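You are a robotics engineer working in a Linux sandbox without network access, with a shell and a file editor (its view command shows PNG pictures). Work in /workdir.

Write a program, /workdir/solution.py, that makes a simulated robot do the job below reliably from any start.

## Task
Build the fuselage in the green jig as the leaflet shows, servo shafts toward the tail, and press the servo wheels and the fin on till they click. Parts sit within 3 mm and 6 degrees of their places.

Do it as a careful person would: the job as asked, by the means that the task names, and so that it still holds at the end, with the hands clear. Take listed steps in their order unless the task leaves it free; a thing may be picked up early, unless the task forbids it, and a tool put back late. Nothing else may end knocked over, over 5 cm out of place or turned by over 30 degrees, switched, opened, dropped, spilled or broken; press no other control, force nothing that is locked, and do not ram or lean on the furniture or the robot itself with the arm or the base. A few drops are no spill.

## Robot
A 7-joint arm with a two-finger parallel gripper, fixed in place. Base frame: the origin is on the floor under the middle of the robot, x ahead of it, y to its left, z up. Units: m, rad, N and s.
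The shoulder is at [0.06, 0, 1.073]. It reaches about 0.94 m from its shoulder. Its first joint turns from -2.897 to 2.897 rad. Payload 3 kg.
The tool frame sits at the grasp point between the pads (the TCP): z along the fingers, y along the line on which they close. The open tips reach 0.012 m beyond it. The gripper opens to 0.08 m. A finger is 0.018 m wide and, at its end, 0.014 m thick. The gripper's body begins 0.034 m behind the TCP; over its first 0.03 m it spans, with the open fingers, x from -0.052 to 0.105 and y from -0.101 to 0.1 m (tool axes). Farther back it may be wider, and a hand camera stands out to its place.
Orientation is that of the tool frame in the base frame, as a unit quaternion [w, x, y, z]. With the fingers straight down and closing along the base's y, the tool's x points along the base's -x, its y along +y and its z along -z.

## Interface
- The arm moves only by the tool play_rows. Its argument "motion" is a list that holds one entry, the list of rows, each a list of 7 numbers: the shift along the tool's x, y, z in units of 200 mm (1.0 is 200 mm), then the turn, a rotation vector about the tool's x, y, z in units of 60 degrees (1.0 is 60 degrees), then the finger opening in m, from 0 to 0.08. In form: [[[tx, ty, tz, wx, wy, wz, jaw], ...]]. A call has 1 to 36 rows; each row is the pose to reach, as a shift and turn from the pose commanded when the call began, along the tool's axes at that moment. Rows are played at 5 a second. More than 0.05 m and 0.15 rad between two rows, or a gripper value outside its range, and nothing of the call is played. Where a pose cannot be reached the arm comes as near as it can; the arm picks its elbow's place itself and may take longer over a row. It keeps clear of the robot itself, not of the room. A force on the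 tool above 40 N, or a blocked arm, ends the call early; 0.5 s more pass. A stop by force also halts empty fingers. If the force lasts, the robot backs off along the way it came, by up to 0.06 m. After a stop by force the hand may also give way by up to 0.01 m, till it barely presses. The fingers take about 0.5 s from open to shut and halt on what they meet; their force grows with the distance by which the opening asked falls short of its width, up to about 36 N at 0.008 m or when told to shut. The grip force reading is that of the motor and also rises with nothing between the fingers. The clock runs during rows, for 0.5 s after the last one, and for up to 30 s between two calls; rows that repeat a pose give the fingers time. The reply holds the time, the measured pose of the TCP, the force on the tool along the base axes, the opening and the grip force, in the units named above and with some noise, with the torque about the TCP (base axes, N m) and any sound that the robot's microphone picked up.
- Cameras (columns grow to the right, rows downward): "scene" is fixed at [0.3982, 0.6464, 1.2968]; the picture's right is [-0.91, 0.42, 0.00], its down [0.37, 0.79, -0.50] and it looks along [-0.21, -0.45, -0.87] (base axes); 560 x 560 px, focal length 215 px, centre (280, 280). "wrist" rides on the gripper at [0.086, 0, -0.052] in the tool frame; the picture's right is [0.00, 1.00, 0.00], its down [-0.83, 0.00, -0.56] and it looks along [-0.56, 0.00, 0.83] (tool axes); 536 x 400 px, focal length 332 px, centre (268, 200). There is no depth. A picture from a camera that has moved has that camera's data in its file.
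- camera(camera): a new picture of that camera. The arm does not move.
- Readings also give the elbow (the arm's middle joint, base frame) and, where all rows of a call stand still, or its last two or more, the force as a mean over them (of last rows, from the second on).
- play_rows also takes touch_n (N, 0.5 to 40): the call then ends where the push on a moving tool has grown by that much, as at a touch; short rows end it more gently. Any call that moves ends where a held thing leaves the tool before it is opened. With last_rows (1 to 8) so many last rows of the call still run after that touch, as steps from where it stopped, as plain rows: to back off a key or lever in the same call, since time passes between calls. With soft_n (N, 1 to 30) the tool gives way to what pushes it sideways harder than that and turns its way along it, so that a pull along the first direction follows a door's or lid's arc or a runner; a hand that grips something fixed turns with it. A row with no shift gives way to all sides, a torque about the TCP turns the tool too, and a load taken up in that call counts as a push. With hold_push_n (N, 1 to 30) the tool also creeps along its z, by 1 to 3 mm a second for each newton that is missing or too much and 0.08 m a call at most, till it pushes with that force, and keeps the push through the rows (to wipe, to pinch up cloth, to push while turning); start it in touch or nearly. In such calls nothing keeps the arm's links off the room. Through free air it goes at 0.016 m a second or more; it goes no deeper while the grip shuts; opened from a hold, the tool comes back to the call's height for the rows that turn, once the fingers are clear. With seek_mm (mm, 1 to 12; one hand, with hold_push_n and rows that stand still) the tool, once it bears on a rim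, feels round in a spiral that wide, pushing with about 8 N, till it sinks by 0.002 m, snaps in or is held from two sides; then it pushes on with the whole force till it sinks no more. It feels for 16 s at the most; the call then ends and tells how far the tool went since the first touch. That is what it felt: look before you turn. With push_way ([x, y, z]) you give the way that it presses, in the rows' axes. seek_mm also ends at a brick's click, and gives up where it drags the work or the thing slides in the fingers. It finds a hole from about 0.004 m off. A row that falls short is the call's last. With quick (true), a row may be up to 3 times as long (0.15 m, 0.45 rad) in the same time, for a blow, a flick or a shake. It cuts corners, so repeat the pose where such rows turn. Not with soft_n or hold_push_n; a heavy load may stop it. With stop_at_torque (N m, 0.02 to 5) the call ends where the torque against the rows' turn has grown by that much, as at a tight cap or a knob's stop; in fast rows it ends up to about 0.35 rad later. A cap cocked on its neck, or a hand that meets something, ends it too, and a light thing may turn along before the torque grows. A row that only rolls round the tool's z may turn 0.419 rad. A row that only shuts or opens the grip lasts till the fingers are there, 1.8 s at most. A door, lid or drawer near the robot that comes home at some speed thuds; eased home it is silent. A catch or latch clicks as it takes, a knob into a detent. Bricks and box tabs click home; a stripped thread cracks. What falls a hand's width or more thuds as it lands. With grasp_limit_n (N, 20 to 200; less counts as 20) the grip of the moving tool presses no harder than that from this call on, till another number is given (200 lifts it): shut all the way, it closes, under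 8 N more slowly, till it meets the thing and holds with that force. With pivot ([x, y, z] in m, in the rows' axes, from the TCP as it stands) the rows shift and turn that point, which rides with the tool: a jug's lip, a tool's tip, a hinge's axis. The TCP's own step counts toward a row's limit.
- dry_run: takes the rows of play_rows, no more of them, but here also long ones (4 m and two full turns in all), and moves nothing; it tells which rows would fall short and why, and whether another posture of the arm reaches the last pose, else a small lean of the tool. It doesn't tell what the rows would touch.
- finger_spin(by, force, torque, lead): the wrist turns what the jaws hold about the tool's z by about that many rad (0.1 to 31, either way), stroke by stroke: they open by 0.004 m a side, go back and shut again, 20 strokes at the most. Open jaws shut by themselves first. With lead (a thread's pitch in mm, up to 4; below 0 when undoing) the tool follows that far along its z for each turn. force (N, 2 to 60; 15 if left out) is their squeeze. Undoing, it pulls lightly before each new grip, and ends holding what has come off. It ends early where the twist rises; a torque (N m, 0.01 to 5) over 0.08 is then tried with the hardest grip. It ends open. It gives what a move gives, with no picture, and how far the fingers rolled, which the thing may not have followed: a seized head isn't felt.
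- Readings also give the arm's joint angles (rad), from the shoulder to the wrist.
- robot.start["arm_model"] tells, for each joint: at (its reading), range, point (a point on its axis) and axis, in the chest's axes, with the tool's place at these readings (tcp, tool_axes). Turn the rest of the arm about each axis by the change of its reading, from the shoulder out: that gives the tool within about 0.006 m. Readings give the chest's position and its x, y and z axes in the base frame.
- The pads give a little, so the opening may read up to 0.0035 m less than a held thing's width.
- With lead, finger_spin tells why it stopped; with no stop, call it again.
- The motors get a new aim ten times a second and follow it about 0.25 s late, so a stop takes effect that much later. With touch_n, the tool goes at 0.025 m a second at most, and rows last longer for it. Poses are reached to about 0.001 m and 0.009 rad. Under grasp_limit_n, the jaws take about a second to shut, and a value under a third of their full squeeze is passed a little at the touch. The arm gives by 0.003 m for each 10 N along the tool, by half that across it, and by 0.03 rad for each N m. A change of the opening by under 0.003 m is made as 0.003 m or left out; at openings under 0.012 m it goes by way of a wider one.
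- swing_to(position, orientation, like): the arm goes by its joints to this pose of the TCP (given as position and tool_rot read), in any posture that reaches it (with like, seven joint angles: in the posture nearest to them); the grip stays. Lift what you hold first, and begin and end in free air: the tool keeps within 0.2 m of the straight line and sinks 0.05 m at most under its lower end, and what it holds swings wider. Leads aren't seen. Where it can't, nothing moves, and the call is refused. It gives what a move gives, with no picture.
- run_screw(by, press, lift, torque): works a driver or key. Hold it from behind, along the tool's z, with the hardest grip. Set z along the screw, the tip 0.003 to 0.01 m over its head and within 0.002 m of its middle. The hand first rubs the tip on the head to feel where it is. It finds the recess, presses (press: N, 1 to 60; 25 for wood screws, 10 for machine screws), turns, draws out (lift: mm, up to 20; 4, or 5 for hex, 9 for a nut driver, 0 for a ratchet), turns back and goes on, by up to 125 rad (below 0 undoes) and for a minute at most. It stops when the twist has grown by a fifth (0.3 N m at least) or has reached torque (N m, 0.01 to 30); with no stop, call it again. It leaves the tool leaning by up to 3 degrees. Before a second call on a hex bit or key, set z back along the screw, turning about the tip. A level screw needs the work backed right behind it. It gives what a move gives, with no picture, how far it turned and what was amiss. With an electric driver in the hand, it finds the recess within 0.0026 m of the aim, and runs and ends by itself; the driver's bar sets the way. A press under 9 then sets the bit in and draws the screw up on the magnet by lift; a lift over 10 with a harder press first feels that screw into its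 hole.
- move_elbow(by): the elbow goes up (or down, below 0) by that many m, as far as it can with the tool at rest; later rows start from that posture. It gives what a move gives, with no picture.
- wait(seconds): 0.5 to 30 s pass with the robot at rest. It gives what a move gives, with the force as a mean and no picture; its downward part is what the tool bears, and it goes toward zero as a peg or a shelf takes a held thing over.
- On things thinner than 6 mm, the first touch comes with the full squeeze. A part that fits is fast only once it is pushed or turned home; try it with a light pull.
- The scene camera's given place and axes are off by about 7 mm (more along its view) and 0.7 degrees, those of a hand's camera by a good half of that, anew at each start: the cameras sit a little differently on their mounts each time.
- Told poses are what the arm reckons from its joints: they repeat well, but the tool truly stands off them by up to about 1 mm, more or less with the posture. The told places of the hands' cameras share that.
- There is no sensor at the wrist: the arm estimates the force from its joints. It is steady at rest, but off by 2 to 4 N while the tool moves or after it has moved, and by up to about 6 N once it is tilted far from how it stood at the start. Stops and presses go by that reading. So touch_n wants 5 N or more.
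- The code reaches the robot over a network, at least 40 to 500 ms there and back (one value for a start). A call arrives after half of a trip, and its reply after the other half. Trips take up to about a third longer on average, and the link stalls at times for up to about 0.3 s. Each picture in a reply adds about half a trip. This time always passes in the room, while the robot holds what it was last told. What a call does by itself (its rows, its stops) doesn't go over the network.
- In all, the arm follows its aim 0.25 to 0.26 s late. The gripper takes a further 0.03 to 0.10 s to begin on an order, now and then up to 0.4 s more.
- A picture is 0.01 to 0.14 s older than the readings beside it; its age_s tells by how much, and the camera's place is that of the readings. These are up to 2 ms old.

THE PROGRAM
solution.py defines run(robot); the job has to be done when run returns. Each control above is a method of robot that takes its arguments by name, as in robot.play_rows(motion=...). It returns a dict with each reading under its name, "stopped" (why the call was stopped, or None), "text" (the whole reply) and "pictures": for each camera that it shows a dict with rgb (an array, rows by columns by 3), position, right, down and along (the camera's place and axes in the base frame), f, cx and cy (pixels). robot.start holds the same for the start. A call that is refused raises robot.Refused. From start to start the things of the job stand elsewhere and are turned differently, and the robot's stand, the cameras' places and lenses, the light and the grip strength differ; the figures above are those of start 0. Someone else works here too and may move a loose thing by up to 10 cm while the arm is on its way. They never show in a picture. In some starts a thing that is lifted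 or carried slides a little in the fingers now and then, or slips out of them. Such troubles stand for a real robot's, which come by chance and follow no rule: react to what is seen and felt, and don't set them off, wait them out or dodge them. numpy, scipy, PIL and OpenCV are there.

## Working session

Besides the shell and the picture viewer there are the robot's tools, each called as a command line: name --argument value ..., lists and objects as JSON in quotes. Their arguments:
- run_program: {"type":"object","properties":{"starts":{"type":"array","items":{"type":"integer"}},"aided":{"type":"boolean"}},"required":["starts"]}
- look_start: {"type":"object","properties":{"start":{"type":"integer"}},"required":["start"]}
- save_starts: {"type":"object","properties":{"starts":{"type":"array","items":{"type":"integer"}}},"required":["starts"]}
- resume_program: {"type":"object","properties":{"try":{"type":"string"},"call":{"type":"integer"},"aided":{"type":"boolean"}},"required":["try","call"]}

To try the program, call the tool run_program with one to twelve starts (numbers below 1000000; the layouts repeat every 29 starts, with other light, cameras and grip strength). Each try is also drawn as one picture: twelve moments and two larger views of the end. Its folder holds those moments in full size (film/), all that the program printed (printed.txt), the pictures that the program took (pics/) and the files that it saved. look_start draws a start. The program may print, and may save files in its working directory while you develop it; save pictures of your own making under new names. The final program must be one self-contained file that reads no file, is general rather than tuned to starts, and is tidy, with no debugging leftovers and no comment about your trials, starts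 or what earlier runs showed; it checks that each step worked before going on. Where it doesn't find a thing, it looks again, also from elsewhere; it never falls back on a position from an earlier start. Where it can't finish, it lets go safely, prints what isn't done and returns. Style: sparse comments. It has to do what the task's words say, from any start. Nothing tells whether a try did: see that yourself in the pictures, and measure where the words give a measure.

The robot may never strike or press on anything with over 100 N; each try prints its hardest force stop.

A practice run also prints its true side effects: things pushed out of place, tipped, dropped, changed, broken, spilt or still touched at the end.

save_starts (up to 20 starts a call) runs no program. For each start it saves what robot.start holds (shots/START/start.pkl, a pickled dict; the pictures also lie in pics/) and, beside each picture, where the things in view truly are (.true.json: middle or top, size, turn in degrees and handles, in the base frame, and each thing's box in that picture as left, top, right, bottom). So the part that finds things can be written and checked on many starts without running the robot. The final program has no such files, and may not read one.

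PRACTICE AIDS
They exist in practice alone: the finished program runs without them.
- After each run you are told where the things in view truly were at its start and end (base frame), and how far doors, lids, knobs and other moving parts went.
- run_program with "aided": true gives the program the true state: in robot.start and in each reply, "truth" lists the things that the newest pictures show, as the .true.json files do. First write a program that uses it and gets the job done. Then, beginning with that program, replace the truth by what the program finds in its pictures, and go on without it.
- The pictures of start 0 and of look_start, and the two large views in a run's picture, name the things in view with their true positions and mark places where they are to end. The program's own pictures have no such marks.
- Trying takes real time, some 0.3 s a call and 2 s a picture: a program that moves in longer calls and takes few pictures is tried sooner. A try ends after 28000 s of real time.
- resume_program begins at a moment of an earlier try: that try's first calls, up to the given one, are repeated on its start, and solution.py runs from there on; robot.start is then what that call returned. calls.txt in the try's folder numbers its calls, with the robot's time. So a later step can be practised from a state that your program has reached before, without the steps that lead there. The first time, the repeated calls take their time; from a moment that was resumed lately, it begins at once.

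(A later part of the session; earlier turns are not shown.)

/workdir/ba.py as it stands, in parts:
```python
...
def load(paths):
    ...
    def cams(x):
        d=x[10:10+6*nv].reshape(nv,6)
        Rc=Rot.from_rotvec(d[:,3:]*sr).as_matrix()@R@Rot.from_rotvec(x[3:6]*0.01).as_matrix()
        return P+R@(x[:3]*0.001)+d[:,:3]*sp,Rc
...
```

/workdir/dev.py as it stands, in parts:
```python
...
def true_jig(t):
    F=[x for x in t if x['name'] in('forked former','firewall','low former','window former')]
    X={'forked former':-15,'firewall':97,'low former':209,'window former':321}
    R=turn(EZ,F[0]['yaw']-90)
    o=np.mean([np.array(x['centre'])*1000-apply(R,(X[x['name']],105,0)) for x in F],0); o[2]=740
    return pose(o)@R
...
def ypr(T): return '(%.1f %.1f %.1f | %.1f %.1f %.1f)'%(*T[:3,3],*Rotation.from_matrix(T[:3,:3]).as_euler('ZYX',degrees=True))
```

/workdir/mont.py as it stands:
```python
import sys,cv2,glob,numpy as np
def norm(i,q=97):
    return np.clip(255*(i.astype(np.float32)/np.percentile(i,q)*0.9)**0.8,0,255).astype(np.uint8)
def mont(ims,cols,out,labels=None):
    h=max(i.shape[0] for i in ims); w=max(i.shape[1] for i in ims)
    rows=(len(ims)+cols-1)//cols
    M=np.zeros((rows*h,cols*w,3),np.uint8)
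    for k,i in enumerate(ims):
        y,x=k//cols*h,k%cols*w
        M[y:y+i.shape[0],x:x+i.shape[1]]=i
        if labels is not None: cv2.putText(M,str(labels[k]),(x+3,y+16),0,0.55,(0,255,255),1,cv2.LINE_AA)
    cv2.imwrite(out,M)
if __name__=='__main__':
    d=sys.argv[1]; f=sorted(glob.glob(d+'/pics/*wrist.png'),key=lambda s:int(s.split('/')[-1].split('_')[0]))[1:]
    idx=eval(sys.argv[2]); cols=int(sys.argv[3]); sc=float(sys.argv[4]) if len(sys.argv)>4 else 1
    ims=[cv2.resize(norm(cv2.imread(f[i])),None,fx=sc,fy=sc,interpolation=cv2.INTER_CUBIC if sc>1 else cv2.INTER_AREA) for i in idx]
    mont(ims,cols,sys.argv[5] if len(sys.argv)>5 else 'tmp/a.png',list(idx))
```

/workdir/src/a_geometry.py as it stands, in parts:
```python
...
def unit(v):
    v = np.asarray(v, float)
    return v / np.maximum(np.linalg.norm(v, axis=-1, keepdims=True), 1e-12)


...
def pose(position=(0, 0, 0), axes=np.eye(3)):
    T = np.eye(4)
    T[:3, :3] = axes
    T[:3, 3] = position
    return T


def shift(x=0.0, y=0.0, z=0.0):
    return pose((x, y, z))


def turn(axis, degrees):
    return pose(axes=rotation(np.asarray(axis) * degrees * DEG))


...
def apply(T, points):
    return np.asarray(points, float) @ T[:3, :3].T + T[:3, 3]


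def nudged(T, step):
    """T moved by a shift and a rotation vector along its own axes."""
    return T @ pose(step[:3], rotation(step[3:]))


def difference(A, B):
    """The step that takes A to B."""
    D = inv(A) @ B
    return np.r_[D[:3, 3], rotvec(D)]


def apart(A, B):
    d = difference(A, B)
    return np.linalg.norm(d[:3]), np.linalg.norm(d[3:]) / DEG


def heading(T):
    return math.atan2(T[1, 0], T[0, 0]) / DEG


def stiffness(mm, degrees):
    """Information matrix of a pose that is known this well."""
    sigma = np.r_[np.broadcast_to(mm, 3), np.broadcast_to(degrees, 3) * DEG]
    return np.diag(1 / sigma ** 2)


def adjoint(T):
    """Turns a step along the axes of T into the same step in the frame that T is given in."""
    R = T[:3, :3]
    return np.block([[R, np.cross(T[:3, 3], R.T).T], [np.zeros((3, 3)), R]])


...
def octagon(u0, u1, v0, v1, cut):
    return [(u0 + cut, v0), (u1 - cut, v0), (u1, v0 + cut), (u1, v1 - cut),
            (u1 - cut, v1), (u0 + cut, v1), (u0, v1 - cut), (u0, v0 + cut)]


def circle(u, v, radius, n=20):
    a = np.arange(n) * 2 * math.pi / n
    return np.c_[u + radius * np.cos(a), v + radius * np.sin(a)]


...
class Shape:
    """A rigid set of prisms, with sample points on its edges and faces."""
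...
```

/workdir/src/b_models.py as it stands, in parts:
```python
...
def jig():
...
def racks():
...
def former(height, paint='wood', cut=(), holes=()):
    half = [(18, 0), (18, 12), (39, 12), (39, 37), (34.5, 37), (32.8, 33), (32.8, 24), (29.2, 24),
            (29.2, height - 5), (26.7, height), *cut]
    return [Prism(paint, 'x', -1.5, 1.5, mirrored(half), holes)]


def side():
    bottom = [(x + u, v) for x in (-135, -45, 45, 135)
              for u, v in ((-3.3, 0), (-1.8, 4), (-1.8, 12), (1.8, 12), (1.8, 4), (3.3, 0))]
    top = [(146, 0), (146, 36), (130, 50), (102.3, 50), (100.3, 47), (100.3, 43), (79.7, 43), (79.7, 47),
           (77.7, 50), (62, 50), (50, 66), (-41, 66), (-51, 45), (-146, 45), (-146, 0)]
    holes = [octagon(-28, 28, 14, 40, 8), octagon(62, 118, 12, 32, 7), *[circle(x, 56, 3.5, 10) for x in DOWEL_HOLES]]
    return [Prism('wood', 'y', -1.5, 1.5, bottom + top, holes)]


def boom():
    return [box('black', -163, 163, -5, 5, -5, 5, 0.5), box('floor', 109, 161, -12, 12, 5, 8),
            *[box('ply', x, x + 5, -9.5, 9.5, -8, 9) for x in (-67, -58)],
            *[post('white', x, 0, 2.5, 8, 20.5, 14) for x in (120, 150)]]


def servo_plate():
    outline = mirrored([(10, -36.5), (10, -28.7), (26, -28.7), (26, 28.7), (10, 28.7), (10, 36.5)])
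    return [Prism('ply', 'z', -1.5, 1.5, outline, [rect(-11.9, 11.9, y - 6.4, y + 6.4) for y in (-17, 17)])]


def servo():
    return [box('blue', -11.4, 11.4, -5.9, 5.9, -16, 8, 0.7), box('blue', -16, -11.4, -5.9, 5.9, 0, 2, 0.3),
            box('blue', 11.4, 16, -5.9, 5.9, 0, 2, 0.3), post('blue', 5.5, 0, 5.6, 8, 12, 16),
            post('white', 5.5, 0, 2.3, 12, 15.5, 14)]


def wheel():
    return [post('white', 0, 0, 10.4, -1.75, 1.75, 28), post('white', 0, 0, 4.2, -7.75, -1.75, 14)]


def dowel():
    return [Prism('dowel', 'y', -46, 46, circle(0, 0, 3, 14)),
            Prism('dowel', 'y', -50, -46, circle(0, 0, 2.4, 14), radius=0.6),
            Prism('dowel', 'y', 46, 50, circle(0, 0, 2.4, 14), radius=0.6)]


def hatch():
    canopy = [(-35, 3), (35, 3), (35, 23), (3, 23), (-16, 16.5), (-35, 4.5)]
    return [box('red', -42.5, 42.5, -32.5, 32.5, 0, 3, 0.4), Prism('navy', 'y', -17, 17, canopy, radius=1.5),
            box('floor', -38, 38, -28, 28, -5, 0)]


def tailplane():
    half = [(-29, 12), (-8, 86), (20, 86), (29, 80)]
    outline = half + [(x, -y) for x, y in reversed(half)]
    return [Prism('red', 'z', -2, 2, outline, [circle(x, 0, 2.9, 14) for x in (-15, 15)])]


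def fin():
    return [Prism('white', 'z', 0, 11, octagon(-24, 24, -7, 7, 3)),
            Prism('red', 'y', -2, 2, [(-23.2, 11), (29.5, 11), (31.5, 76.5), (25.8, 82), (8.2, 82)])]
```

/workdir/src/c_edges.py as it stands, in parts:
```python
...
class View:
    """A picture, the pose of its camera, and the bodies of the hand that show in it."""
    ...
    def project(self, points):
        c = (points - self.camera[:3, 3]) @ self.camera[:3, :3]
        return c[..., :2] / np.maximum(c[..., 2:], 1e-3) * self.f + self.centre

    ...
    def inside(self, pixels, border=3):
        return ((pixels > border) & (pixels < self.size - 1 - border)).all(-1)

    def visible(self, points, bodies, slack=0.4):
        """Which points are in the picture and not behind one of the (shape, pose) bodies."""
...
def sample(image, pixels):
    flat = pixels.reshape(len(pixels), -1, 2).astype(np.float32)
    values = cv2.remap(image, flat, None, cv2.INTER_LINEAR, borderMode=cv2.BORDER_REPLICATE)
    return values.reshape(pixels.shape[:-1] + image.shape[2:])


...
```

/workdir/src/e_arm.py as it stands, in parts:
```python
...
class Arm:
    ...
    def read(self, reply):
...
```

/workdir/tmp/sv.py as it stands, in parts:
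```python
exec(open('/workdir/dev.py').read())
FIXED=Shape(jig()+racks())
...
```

```bash
cd /workdir
cat >> src/d_jig.py <<'E'


def calibrate(shots, jig_pose, mount, hand):
    """Solves for the jig's pose and the camera's seat on the hand from (tool pose, picture) shots."""
    def views_with(step):
        back, seat = inv(nudged(jig_pose, step[:6])), nudged(mount, step[6:])
        return [back @ tool @ seat for tool, _ in shots]

    def misfits(step):
        parts = [root @ difference(seen, inv(camera)) for (seen, root), camera in zip(found, views_with(step))]
        damped = [part / (1 + part @ part / 12) ** 0.25 for part in parts]
        return np.concatenate([*damped, step * np.sqrt(np.diag(stiffness(20, 3)))[[*range(6)] * 2]])

    step = np.zeros(12)
    for reaches in ((22, 12, 6), (10, 5, 3), (4, 2.5)):
        found, scores = [], []
        for (_, picture), camera in zip(shots, views_with(step)):
            view = View(picture, camera, hand)
            fit = Fit(FIXTURES, np.eye(4), [view], prior=camera_prior(camera, reaches[0] / 2, reaches[0] / 15),
                      reaches=reaches)
            spread = np.linalg.inv(fit.information + 1e-6 * np.eye(6)) + np.linalg.inv(camera_prior(camera, 0.5, 0.08))
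            found.append((inv(camera) @ fit.pose, np.linalg.cholesky(np.linalg.inv(spread)).T))
            scores.append(fit.score)
        step = least_squares(misfits, step, x_scale=[1, 1, 1, 0.003, 0.003, 0.003] * 2).x
    return nudged(jig_pose, step[:6]), nudged(mount, step[6:]), np.median(scores)


def camera_prior(camera, mm, degrees):
    """How well the fixtures' pose is known when the camera's is known this well."""
    carry = adjoint(inv(camera))
    return carry.T @ stiffness(mm, degrees) @ carry
E
cat >> src/b_models.py <<'E'


FIXTURES = Shape(jig() + racks(), 2.5)
E
cat >> dev.py <<'E'
def hand_at(mount,jaw): return [(FINGERS[s],inv(mount)@shift(y=s*jaw/2)) for s in (-1,1)]
E
cat > tmp/t2.py <<'E'
exec(open('/workdir/dev.py').read())
for d in sorted(glob.glob('runs/01[0-9]_start*/log.pkl')):
    if os.path.exists(d.replace('log','cal')): continue
    L=pickle.load(open(d,'rb')); t0=time.time()
    shots=[(v[0],v[1]) for v in L['views']]
    J,M,sc=calibrate(shots,L['J'],L['mount'],hand_at(L['mount'],80))
    Jt=true_jig(L['things'])
    t1=time.time()-t0
    R=[];cams=[]
    for v in L['views']+[v for t,c in L['close'] for v in c]:
        if v is None: cams.append(None); continue
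        cam=inv(J)@v[0]@M; view=View(v[1],cam,hand_at(M,80))
        f=Fit(FIXTURES,np.eye(4),[view],prior=camera_prior(cam,0.7,0.12),reaches=(4,2.5))
        c2=inv(f.pose)@cam; cams.append(c2); R.append([*difference(cam,c2)*np.r_[1,1,1,57,57,57],f.score])
    R=np.array(R)
    print(d[5:16],'%.2f'%sc,ypr(inv(Jt)@J),'mount',ypr(inv(L['mount'])@M),'rms',R[:,:6].std(0).round(2),'%.1fs'%t1)
    pickle.dump((J,M,cams),open(d.replace('log','cal'),'wb'))
E
python3 tmp/t2.py
```

```text
010_start29 0.60 (-0.2 -0.1 0.2 | 0.0 0.0 0.0) mount (2.4 -1.4 7.6 | 0.0 -0.0 0.0) rms [0.22 0.23 0.2  0.05 0.05 0.05] 1.4s
010_start30 0.69 (-0.4 0.1 -1.1 | 0.1 0.0 -0.0) mount (-3.8 -2.3 -1.4 | -0.6 -0.0 0.2) rms [0.2  0.14 0.14 0.05 0.05 0.03] 1.4s
010_start31 0.69 (0.7 1.0 -1.8 | -0.0 -0.0 0.1) mount (-1.2 0.7 2.1 | 0.1 0.0 -0.2) rms [0.22 0.18 0.23 0.04 0.04 0.06] 1.4s
010_start32 0.58 (0.2 0.5 0.2 | -0.1 0.0 -0.0) mount (-3.4 3.7 1.0 | -0.2 0.3 0.4) rms [0.26 0.21 0.25 0.05 0.04 0.04] 1.4s
010_start33 0.64 (1.3 1.0 0.8 | -0.1 0.0 0.0) mount (-0.4 1.4 -6.9 | -0.3 -0.1 0.3) rms [0.21 0.17 0.22 0.05 0.04 0.04] 1.3s
010_start34 0.60 (-0.2 0.2 0.3 | 0.0 0.0 0.0) mount (-0.3 -0.8 -5.8 | -0.2 0.5 0.1) rms [0.3  0.22 0.21 0.05 0.06 0.04] 1.4s
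010_start35 0.60 (0.5 0.4 0.2 | -0.0 0.0 0.0) mount (-2.0 3.1 -1.8 | -0.0 0.2 -0.2) rms [0.19 0.23 0.21 0.06 0.05 0.04] 1.4s
010_start36 0.68 (-0.1 0.0 -0.2 | -0.0 0.0 -0.1) mount (2.6 -2.5 9.7 | -0.3 0.6 0.1) rms [0.21 0.2  0.27 0.05 0.05 0.05] 1.3s
010_start37 0.59 (-0.8 -0.1 1.1 | 0.1 0.0 -0.0) mount (3.5 3.8 5.0 | -0.5 0.3 0.1) rms [0.28 0.22 0.25 0.05 0.05 0.05] 1.3s
010_start38 0.64 (0.0 0.2 0.1 | -0.0 0.0 -0.0) mount (-0.3 0.1 7.1 | -0.1 0.2 0.1) rms [0.26 0.21 0.22 0.06 0.04 0.05] 1.3s
```

```bash
cd /workdir; cat >> dev.py <<'E'
class Data:
    def __init__(s,n):
        d=sorted(glob.glob(f'/workdir/runs/01[0-9]_start{n}/log.pkl'))[0]
        L=s.L=pickle.load(open(d,'rb')); s.J,s.M,cams=pickle.load(open(d.replace('log','cal'),'rb')); s.n=n
        allv=L['views']+[v for t,c in L['close'] for v in c]
        V=[None if v is None else View(v[1],c,hand_at(s.M,80)) for v,c in zip(allv,cams)]
        k=len(L['views']); s.survey=V[:k]; s.things=L['things']
        for t in s.things: t['at']=apply(inv(s.J),np.array(t['centre'])*1000); t['hd']=(t['yaw']-heading(s.J)+180)%360-180
        s.close=[(t,[v for v in V[k+2*i:k+2*i+2] if v is not None]) for i,(t,c) in enumerate(L['close'])]
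        for t,_ in s.close: t['at']=apply(inv(s.J),np.array(t['centre'])*1000); t['hd']=(t['yaw']-heading(s.J)+180)%360-180
def crop(view,p,mm=40,out=160):
    c=view.project(np.array(p,float)); r=mm*view.f/np.linalg.norm(view.camera[:3,3]-p); s=out/(2*r)
    return cv2.warpAffine(norm(view.rgb[...,::-1]),np.array([[-s,0,out/2+s*c[0]],[0,-s,out/2+s*c[1]]]),(out,out),flags=cv2.INTER_CUBIC)
E
cat > tmp/t3.py <<'E'
exec(open('/workdir/dev.py').read())
ims=[];lab=[]
for n in range(29,39):
    D=Data(n)
    for nm in ('battery','receiver','micro servo','wheel','plate'):
        for t,vs in D.close:
            if nm in t['name']:
                ims.append(crop(vs[0],t['at'],{'battery':42,'plate':48}.get(nm,28),150)); lab.append('%d t%d'%(n,t['tilt']))
mont(ims,12,'tmp/a.png',lab)
D=Data(29); mont([cv2.resize(norm(v.rgb[...,::-1]),None,fx=.7,fy=.7,interpolation=cv2.INTER_AREA) for v in D.survey],4,'tmp/b.png')
E
python3 tmp/t3.py
```

```text
Traceback (most recent call last):
  File "/workdir/tmp/t3.py", line 4, in <module>
    D=Data(n)
  File "<string>", line 37, in __init__
KeyError: 'yaw'
```

View /workdir/tmp/a.png

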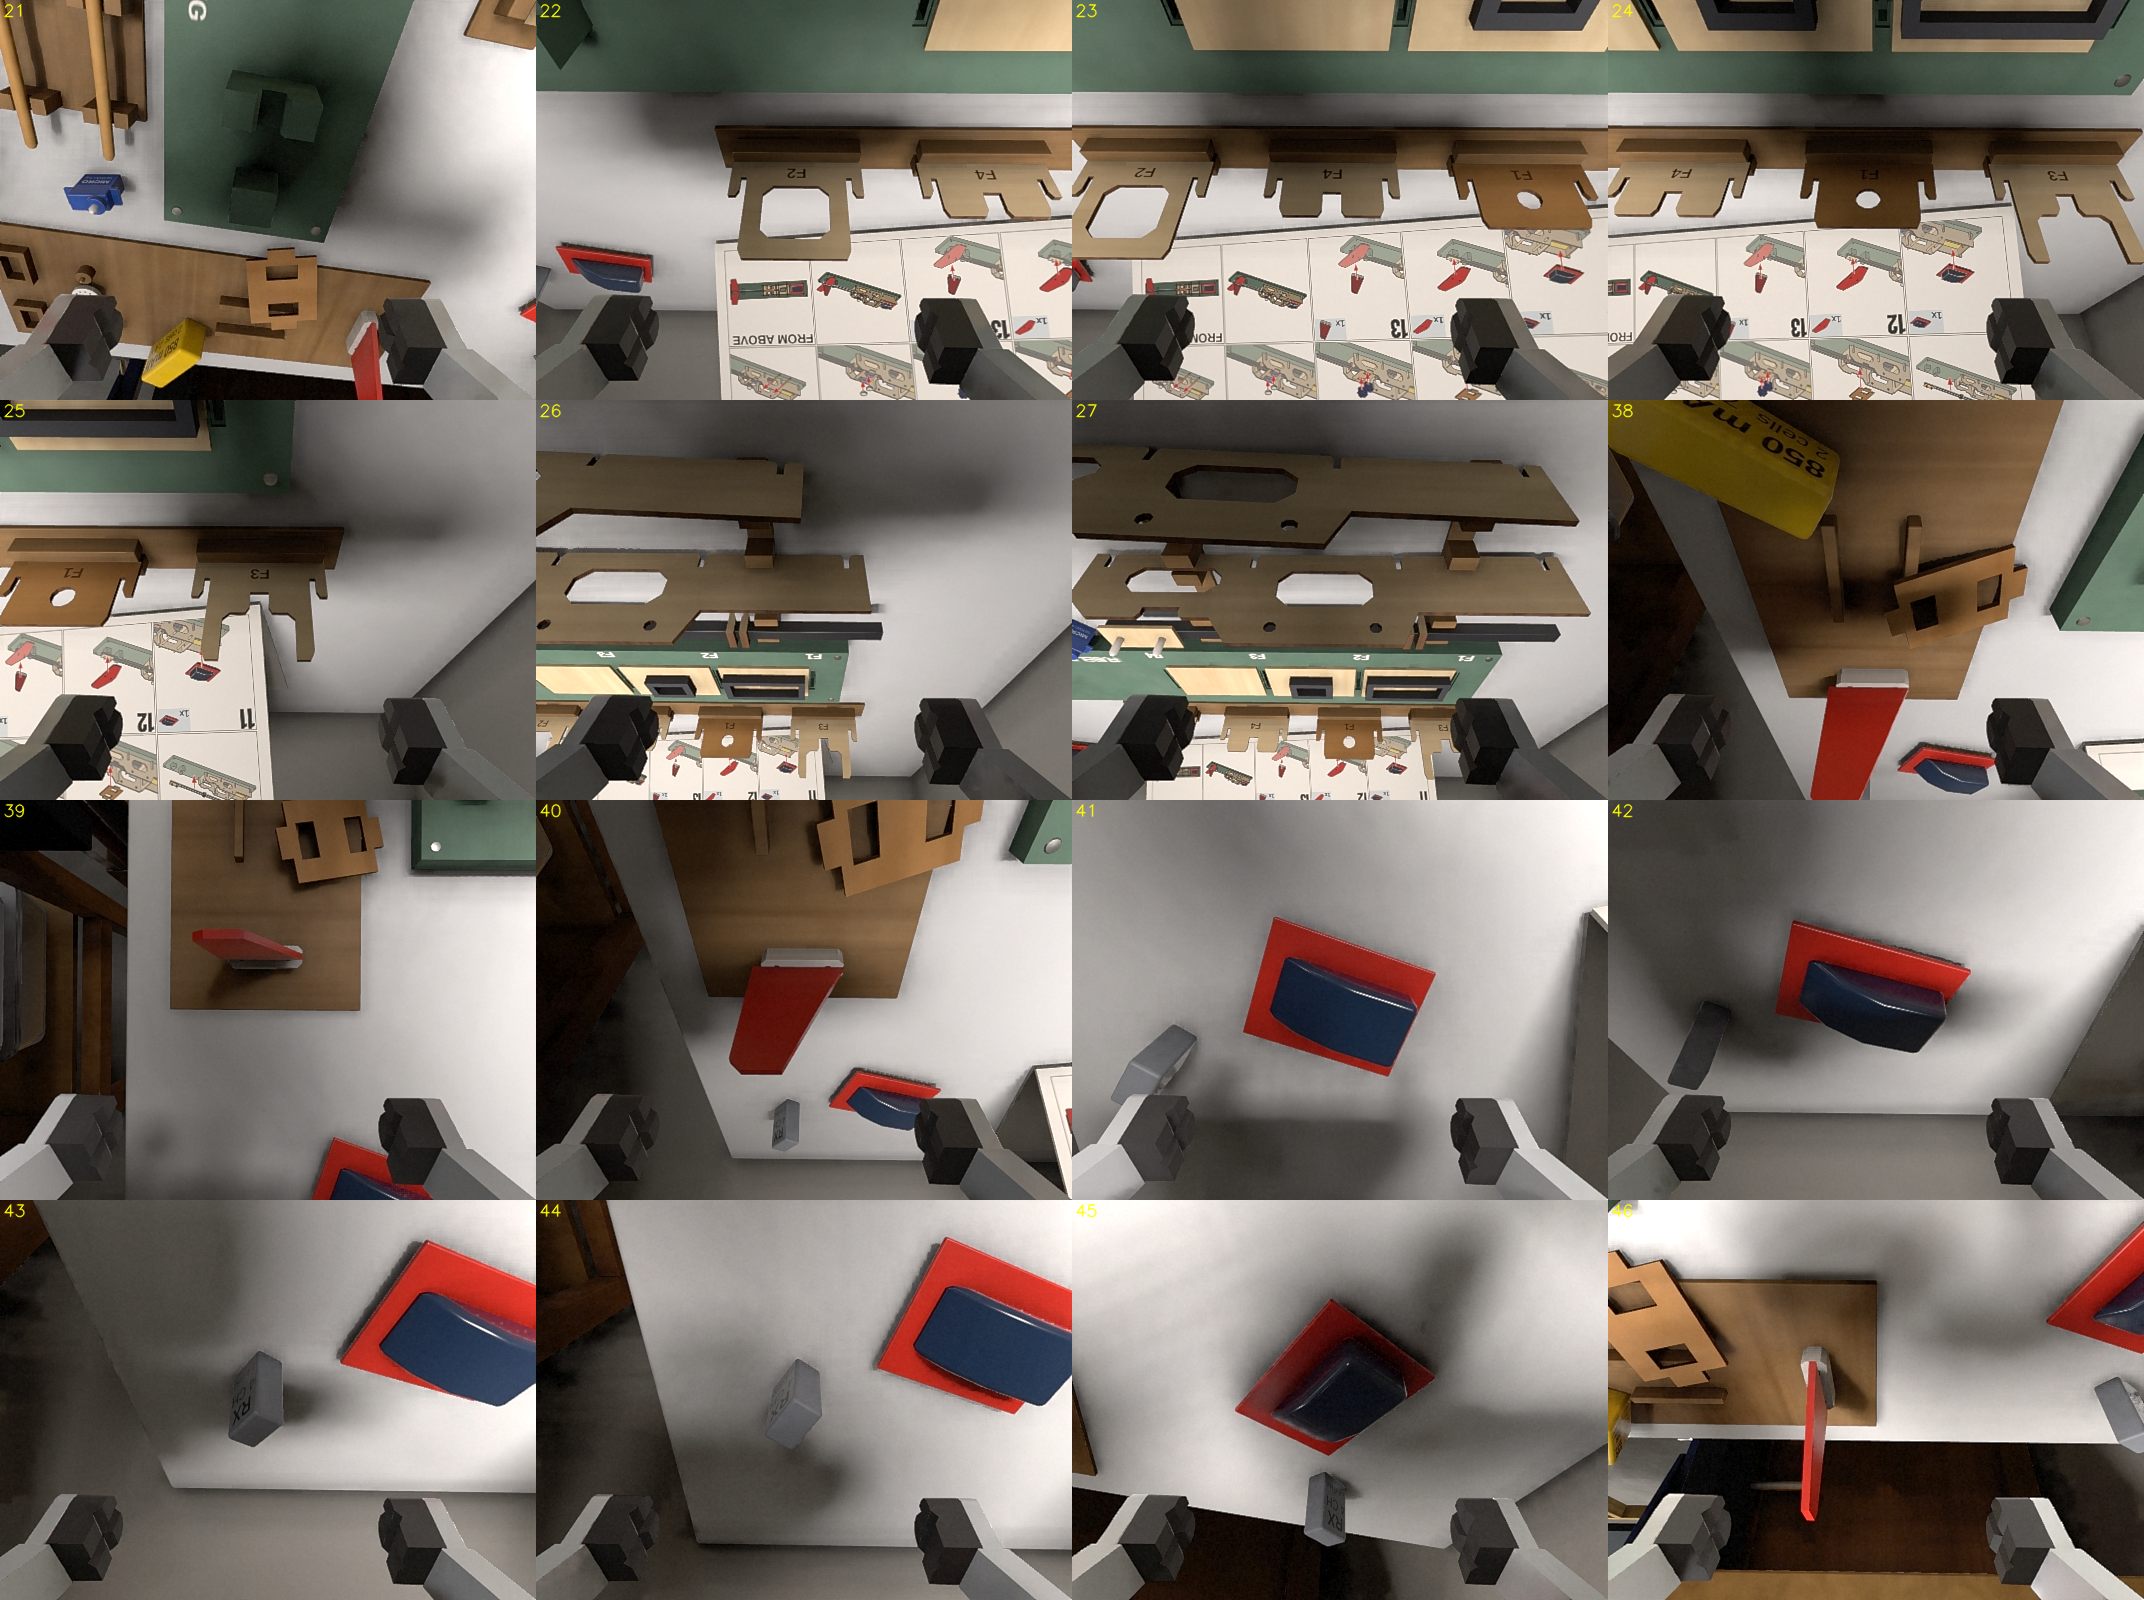

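View /workdir/tmp/b.png

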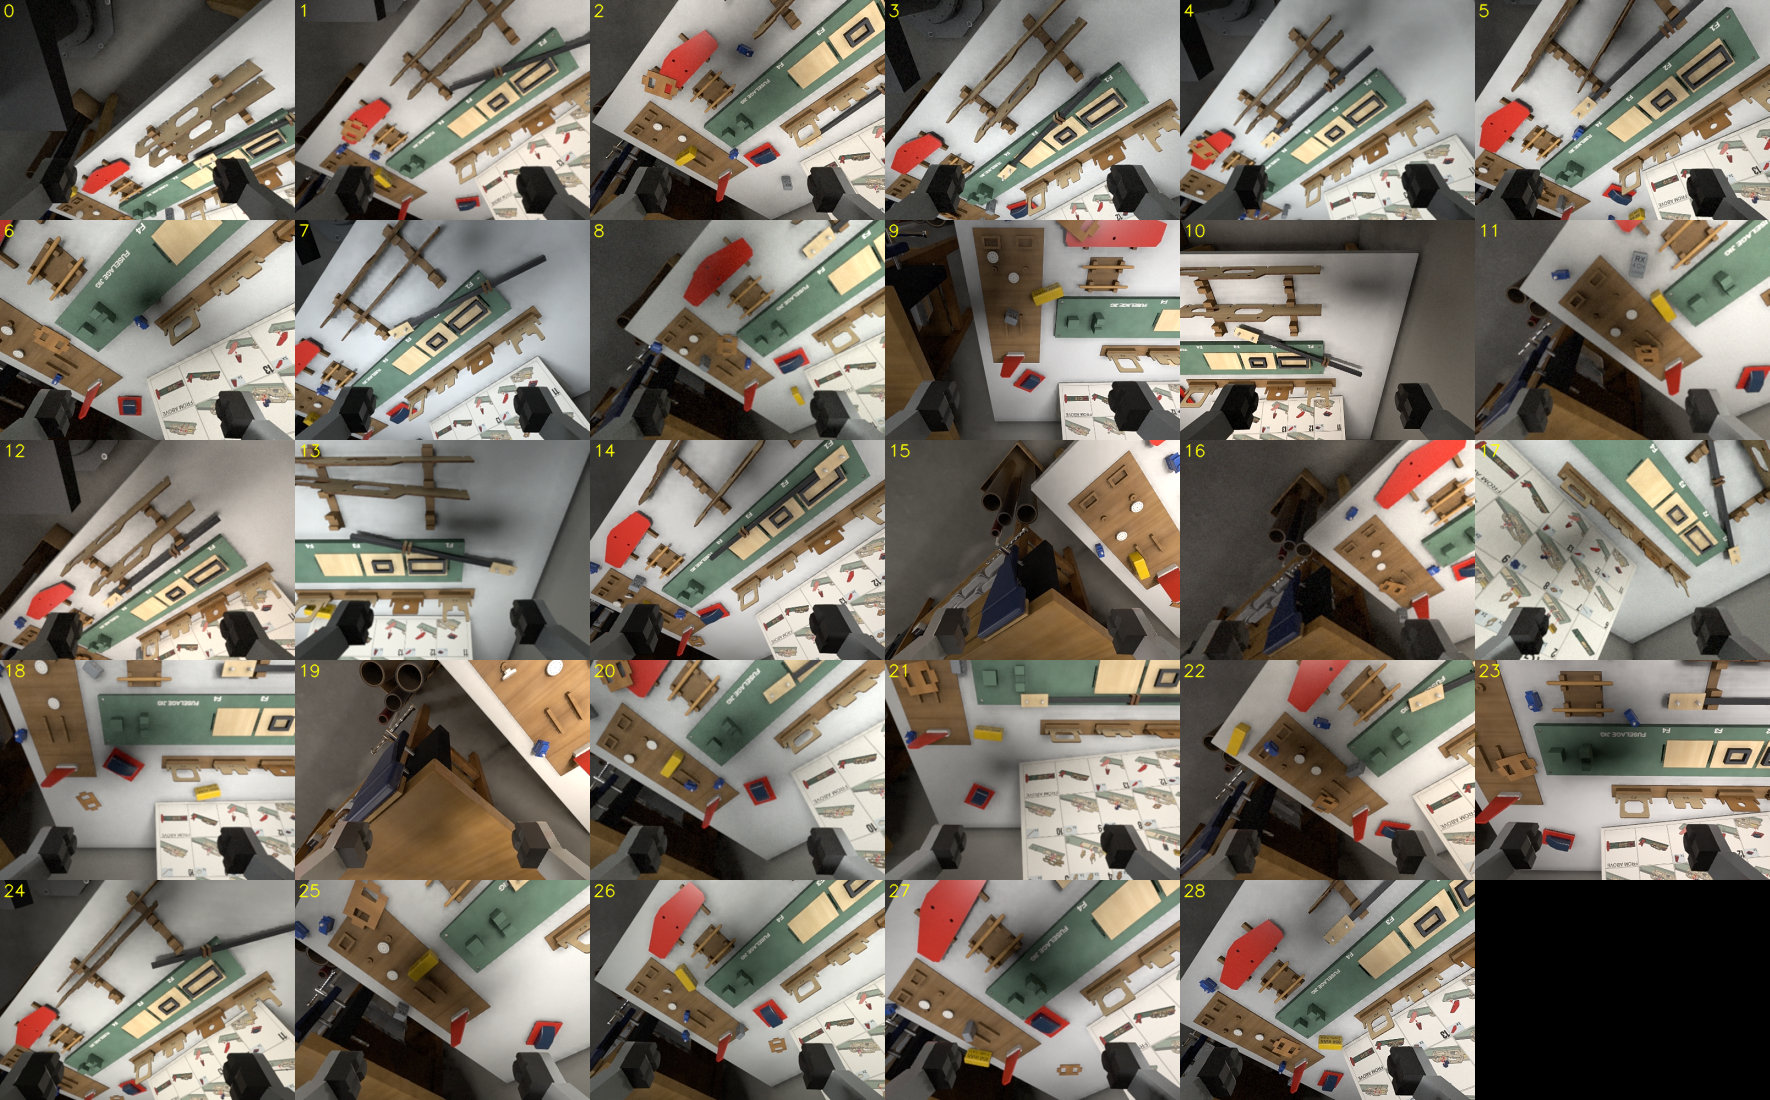

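```bash
cd /workdir; sed -i "s/s.things=L\['things'\]/s.things=[t for t in L['things'] if 'yaw' in t]/" dev.py; python3 tmp/t3.py && echo ok
```

```text
ok
```

View /workdir/tmp/a.png

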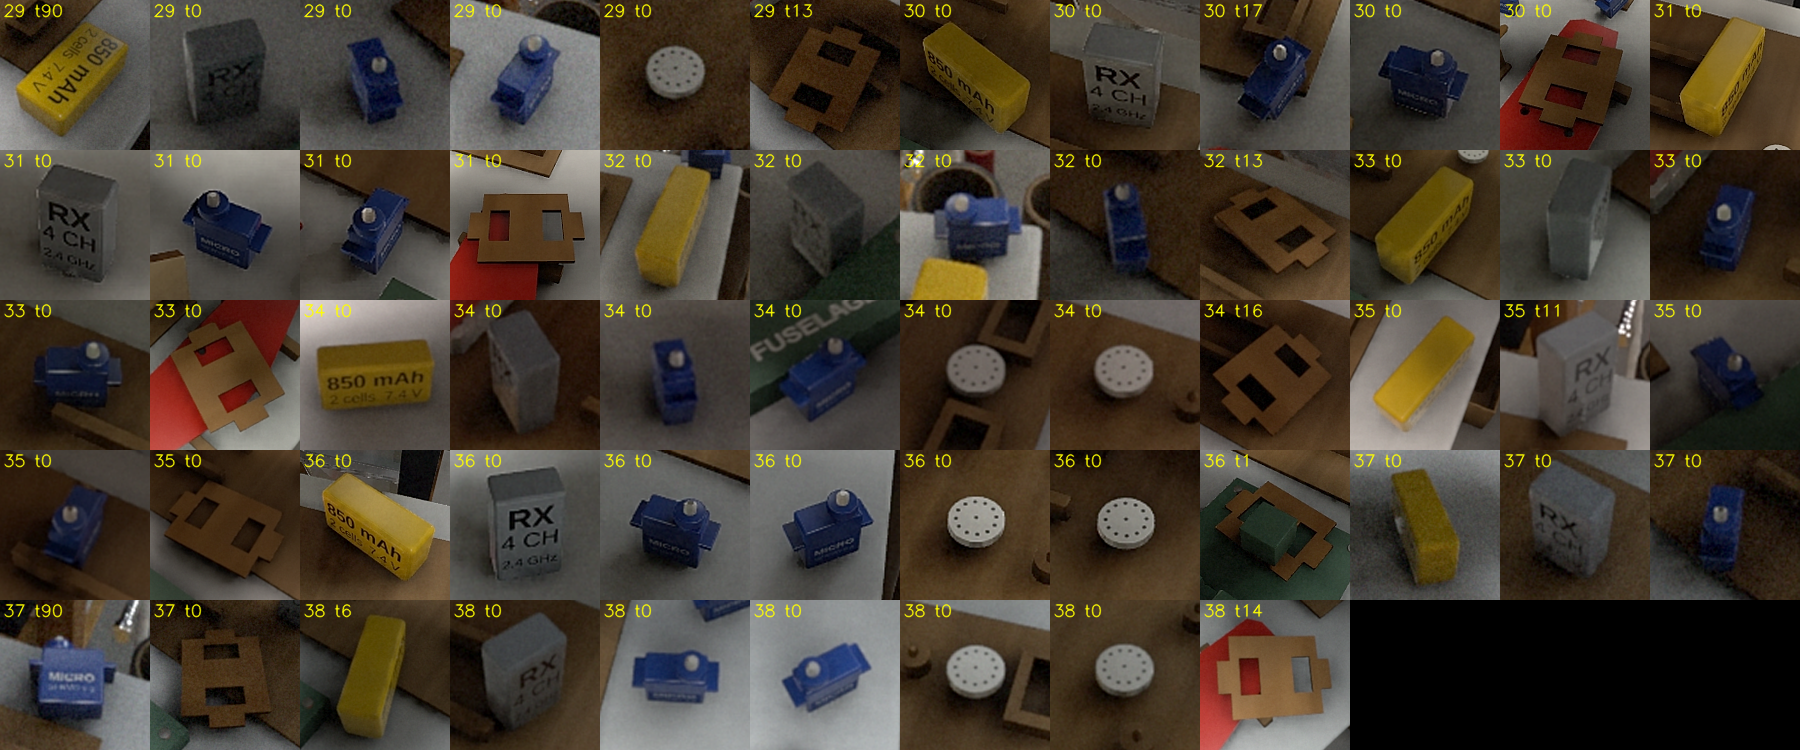

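View /workdir/tmp/b.png

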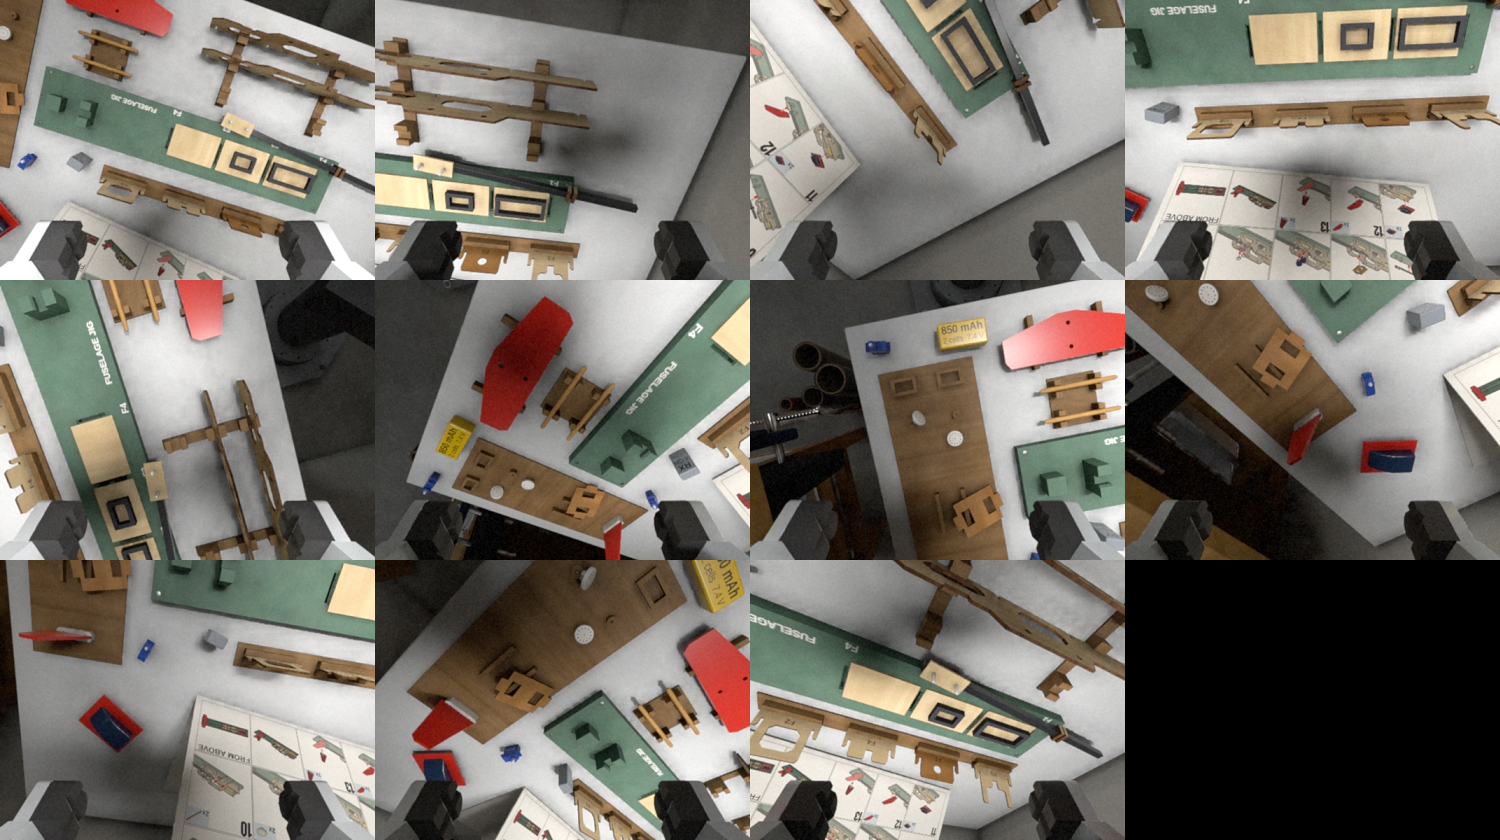

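```bash
cd /workdir; python3 - <<'E'
s=open('src/b_models.py').read()
s=s.replace('''def side():''','''def formers():
    return [former(55, 'ply', holes=[circle(0, 38, 7)]), former(75, holes=[octagon(-19, 19, 29, 64, 5)]),
            former(75, cut=[(20, 75), (20, 51), (16, 47), (7.5, 47), (5.3, 43), (5.3, 34)]),
            former(49, cut=[(7.5, 49), (5.3, 45), (5.3, 34)])]


def battery():
    return [box('yellow', -31, 31, -11, 11, -16, 16, 2.5)]


def receiver():
    return [box('grey', -13, 13, -8, 8, -21, 21, 1.8)]


def side():''')
open('src/b_models.py','w').write(s)
E
cat > tmp/t4.py <<'E'
exec(open('/workdir/dev.py').read())
SH={'small battery':battery(),'receiver':receiver(),'micro servo':servo(),'servo wheel':wheel(),'servo plate':servo_plate(),'nose hatch':hatch(),'tail boom':boom(),'fuselage side':side(),'tailplane':tailplane(),'tail fin':fin(),'wing dowel':dowel()}
for n,f in zip(('firewall','window former','forked former','low former'),formers()): SH[n]=f
SH={k:Shape(v,1.5) for k,v in SH.items()}
TABLE=Shape([box('table',-200,690,-240,190,-1,0)],8)
import collections
S=collections.defaultdict(list)
for n in range(29,39):
    D=Data(n); B=[]; out=[]
    for t in D.things:
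        if t['name'] not in SH: continue
        sh=SH[t['name']]; T=pose(t['at'])@turn(EZ,t['hd'])@pose(-sh.middle)
        vs=D.survey+[v for u,c in D.close if np.allclose(u['at'],t['at']) for v in c]
        f=Fit(sh,T,vs,[(FIXTURES,np.eye(4))],prior=stiffness(3,10),reaches=(6,4,2.5))
        ok=t['tilt']<8 or 'dowel' in t['name']
        B.append((sh,f.pose,ok and f.score>0.35)); out.append('%s %.2f d%.1f'%(t['name'].split()[-1][:5],f.score,apart(T,f.pose)[0]))
    print(n,' '.join(out))
    allb=[(FIXTURES,np.eye(4))]+[(s,T) for s,T,_ in B]
    for v in D.survey+[v for u,c in D.close for v in c]:
        px=v.project(TABLE.skin); m=(TABLE.skin_normal[:,2]>.5)&v.visible(TABLE.skin,allb)
        if m.sum()<30: continue
        c=sample(v.smooth,px[m]); c=c[c.max(1)<250]
        if len(c)<30: continue
        l=np.log(c+6); b=l.mean(1)>np.percentile(l.mean(1),40); w=np.median(l[b]-l[b].mean(1,keepdims=True),0); L0=np.percentile(l.mean(1),70)
        def add(p,c):
            l=np.log(c+6)-w; S[p].append((n,np.c_[l[:,0]-l[:,1],l[:,2]-l[:,1],l.mean(1)-L0]))
        add('table',c)
        for sh,T,ok in [(FIXTURES,np.eye(4),True)]+B:
            if not ok: continue
            P=apply(T,sh.skin); N=sh.skin_normal@T[:3,:3].T
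            m=((unit(v.camera[:3,3]-P)*N).sum(1)>0.35)&(np.arange(len(P))%(3 if sh is not FIXTURES else 11)==0)&v.inside(v.project(P))
            m[m]=v.visible(P[m],allb)
            for p in set(sh.skin_paint[m]): add(p,sample(v.smooth,v.project(P[m&(sh.skin_paint==p)])))
pickle.dump(dict(S),open('tmp/col.pkl','wb'))
for p,l in S.items():
    A=np.vstack([a for _,a in l]); q=np.percentile(A,[16,50,84],axis=0)
    per=np.array([np.median(np.vstack([a for k,a in l if k==n]),0) for n in sorted(set(k for k,_ in l))])
    print('%7s'%p,q[1].round(2),((q[2]-q[0])/2).round(2),'between',per.std(0).round(2),'ang',np.percentile(np.degrees(np.arctan2(A[:,1],A[:,0])),[16,50,84]).round())
E
python3 tmp/t4.py
```

```text
29 forme 0.56 d0.4 firew 0.57 d1.3 forme 0.56 d0.2 forme 0.61 d0.8 hatch 0.53 d1.1 dowel 0.76 d2.0 dowel 0.76 d0.6 side 0.57 d0.6 side 0.63 d0.6 boom 0.57 d1.0 tailp 0.74 d0.7 servo 0.47 d0.8 batte 0.30 d5.0 recei 0.60 d0.7 plate 0.63 d0.4 wheel 0.77 d0.7 fin 0.62 d1.3 servo 0.53 d0.6
30 forme 0.63 d1.5 firew 0.64 d2.2 forme 0.64 d1.3 forme 0.69 d1.1 hatch 0.58 d1.3 dowel 0.81 d1.9 dowel 0.81 d2.0 side 0.67 d0.8 side 0.73 d1.1 boom 0.65 d2.0 tailp 0.66 d1.3 servo 0.56 d1.6 servo 0.58 d1.6 batte 0.63 d1.8 recei 0.56 d1.6 plate 0.71 d1.1
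31 forme 0.69 d2.5 firew 0.64 d2.4 forme 0.65 d1.9 forme 0.70 d1.8 hatch 0.65 d1.3 dowel 0.81 d3.0 dowel 0.81 d2.3 side 0.69 d1.8 side 0.74 d2.0 boom 0.66 d2.5 tailp 0.65 d1.8 servo 0.64 d2.1 servo 0.58 d1.8 batte 0.66 d2.2 recei 0.61 d2.5 plate 0.75 d1.3
32 forme 0.52 d1.3 firew 0.55 d1.3 forme 0.52 d0.4 forme 0.56 d0.6 hatch 0.54 d0.8 dowel 0.72 d0.6 dowel 0.74 d0.5 side 0.56 d1.2 side 0.61 d1.1 boom 0.55 d1.0 tailp 0.71 d0.5 servo 0.46 d0.7 servo 0.43 d0.7 batte 0.47 d1.0 recei 0.49 d0.8 plate 0.50 d1.0
33 forme 0.60 d1.8 firew 0.58 d1.9 forme 0.59 d1.7 forme 0.63 d1.9 hatch 0.53 d2.1 dowel 0.78 d1.4 dowel 0.78 d1.8 side 0.63 d1.3 side 0.63 d0.9 boom 0.61 d1.2 tailp 0.69 d1.1 servo 0.49 d1.5 servo 0.44 d1.2 batte 0.58 d1.2 recei 0.58 d2.1 plate 0.65 d1.4
34 forme 0.57 d0.5 firew 0.55 d1.1 forme 0.52 d0.3 forme 0.56 d0.9 hatch 0.54 d0.9 dowel 0.75 d2.0 dowel 0.76 d0.9 side 0.62 d0.6 side 0.60 d0.5 boom 0.55 d0.9 tailp 0.75 d0.7 servo 0.43 d0.7 servo 0.46 d0.9 batte 0.56 d1.8 recei 0.47 d0.9 plate 0.69 d0.7 fin 0.57 d1.2 wheel 0.76 d0.8 wheel 0.79 d0.7
35 forme 0.57 d0.9 firew 0.58 d1.3 forme 0.55 d0.9 forme 0.60 d0.7 hatch 0.56 d1.2 dowel 0.75 d0.3 dowel 0.75 d0.9 side 0.57 d0.7 side 0.60 d0.7 boom 0.56 d1.0 tailp 0.76 d0.5 servo 0.45 d0.6 servo 0.42 d0.8 batte 0.43 d0.8 recei 0.42 d0.5 plate 0.60 d0.9
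36 forme 0.66 d0.6 firew 0.65 d1.6 forme 0.66 d0.4 forme 0.70 d0.5 hatch 0.62 d0.7 dowel 0.79 d2.7 dowel 0.80 d2.6 side 0.67 d0.3 side 0.72 d0.6 boom 0.69 d1.4 tailp 0.78 d0.1 servo 0.60 d0.7 batte 0.63 d0.8 recei 0.59 d1.3 plate 0.71 d0.8 fin 0.70 d1.0 servo 0.60 d1.0 wheel 0.80 d0.4 wheel 0.83 d0.8
37 forme 0.60 d1.2 firew 0.58 d1.2 forme 0.56 d1.7 forme 0.59 d1.7 hatch 0.57 d2.0 dowel 0.76 d2.2 dowel 0.77 d1.6 side 0.57 d1.0 side 0.60 d1.0 boom 0.57 d1.0 tailp 0.74 d0.9 servo 0.46 d1.2 servo 0.24 d1.7 batte 0.48 d2.4 recei 0.47 d1.9 plate 0.56 d2.2
38 forme 0.53 d0.5 firew 0.53 d1.3 forme 0.55 d0.4 forme 0.61 d0.3 hatch 0.60 d0.7 dowel 0.76 d2.0 dowel 0.76 d1.4 side 0.65 d0.4 side 0.60 d0.5 boom 0.55 d1.4 tailp 0.67 d0.2 servo 0.51 d0.4 servo 0.55 d0.6 batte 0.56 d0.5 recei 0.48 d0.4 plate 0.67 d0.3 wheel 0.77 d0.6 fin 0.64 d0.4 wheel 0.78 d0.7
  table [ 0.   -0.   -0.11] [0.01 0.01 0.32] between [0.   0.   0.01] ang [-122.  -34.   93.]
  floor [ 0.14 -0.27 -0.11] [0.02 0.03 0.35] between [0.   0.   0.03] ang [-64. -62. -60.]
   rack [ 0.29 -0.4  -1.08] [0.04 0.07 0.46] between [0.   0.01 0.06] ang [-57. -55. -51.]
  black [ 0.01  0.   -1.45] [0.03 0.05 0.53] between [0.01 0.01 0.02] ang [-93.  17.  99.]
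  green [-0.24 -0.16 -0.68] [0.03 0.02 0.36] between [0.   0.   0.03] ang [-148. -146. -142.]
   wood [ 0.17 -0.3  -0.66] [0.06 0.07 0.42] between [0.   0.   0.07] ang [-62. -59. -48.]
    ply [ 0.37 -0.52 -0.94] [0.04 0.13 0.35] between [0.01 0.02 0.06] ang [-58. -55. -49.]
   navy [-0.06  0.25 -1.53] [0.53 0.17 0.51] between [0.04 0.04 0.26] ang [ 11. 111. 130.]
    red [ 1.28 -0.13 -1.06] [0.38 0.1  0.58] between [0.06 0.02 0.1 ] ang [-9. -6. -2.]
  dowel [ 0.3  -0.5  -0.55] [0.03 0.07 0.3 ] between [0.   0.01 0.04] ang [-61. -59. -56.]
  white [ 0.05 -0.04 -0.44] [0.04 0.04 0.44] between [0.01 0.02 0.12] ang [-61. -51. -24.]
   blue [-0.19  0.53 -1.29] [0.16 0.21 0.48] between [0.02 0.04 0.15] ang [101. 111. 118.]
   grey [-0.01  0.01 -1.04] [0.05 0.05 0.48] between [0.03 0.02 0.23] ang [-51. 107. 140.]
 yellow [ 0.23 -1.34 -1.02] [0.04 0.57 0.47] between [0.01 0.17 0.12] ang [-82. -80. -73.]
```

```bash
cd /workdir; cat > tmp/t5.py <<'E'
exec(open('/workdir/dev.py').read())
ims=[]
for n in (29,31,33,34,37,38):
    D=Data(n); xs=np.arange(-330,760,2.); ys=np.arange(520,-300,-2.)
    G=np.dstack([*np.meshgrid(xs,ys),np.zeros((len(ys),len(xs)))]); A=[]
    for v in D.survey:
        px=v.project(G); c=sample(norm(v.rgb).astype(np.float32),px); m=v.inside(px)&~((px[...,1]>290)&(np.abs(px[...,0]-268)>90)); c[~m]=np.nan; A.append(c)
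    im=np.nan_to_num(np.nanmedian(A,0)).astype(np.uint8)[...,::-1].copy()
    for x in range(-300,760,100): cv2.line(im,((x+330)//2,0),((x+330)//2,8),(0,255,255)); cv2.putText(im,str(x),((x+330)//2,20),0,.35,(0,255,255))
    for y in range(-300,520,100): cv2.line(im,(0,(520-y)//2),(8,(520-y)//2),(0,255,255)); cv2.putText(im,str(y),(10,(520-y)//2),0,.35,(0,255,255))
    ims.append(im)
mont(ims,3,'tmp/a.png')
E
python3 tmp/t5.py 2>/dev/null && echo ok
```

```text
ok
```

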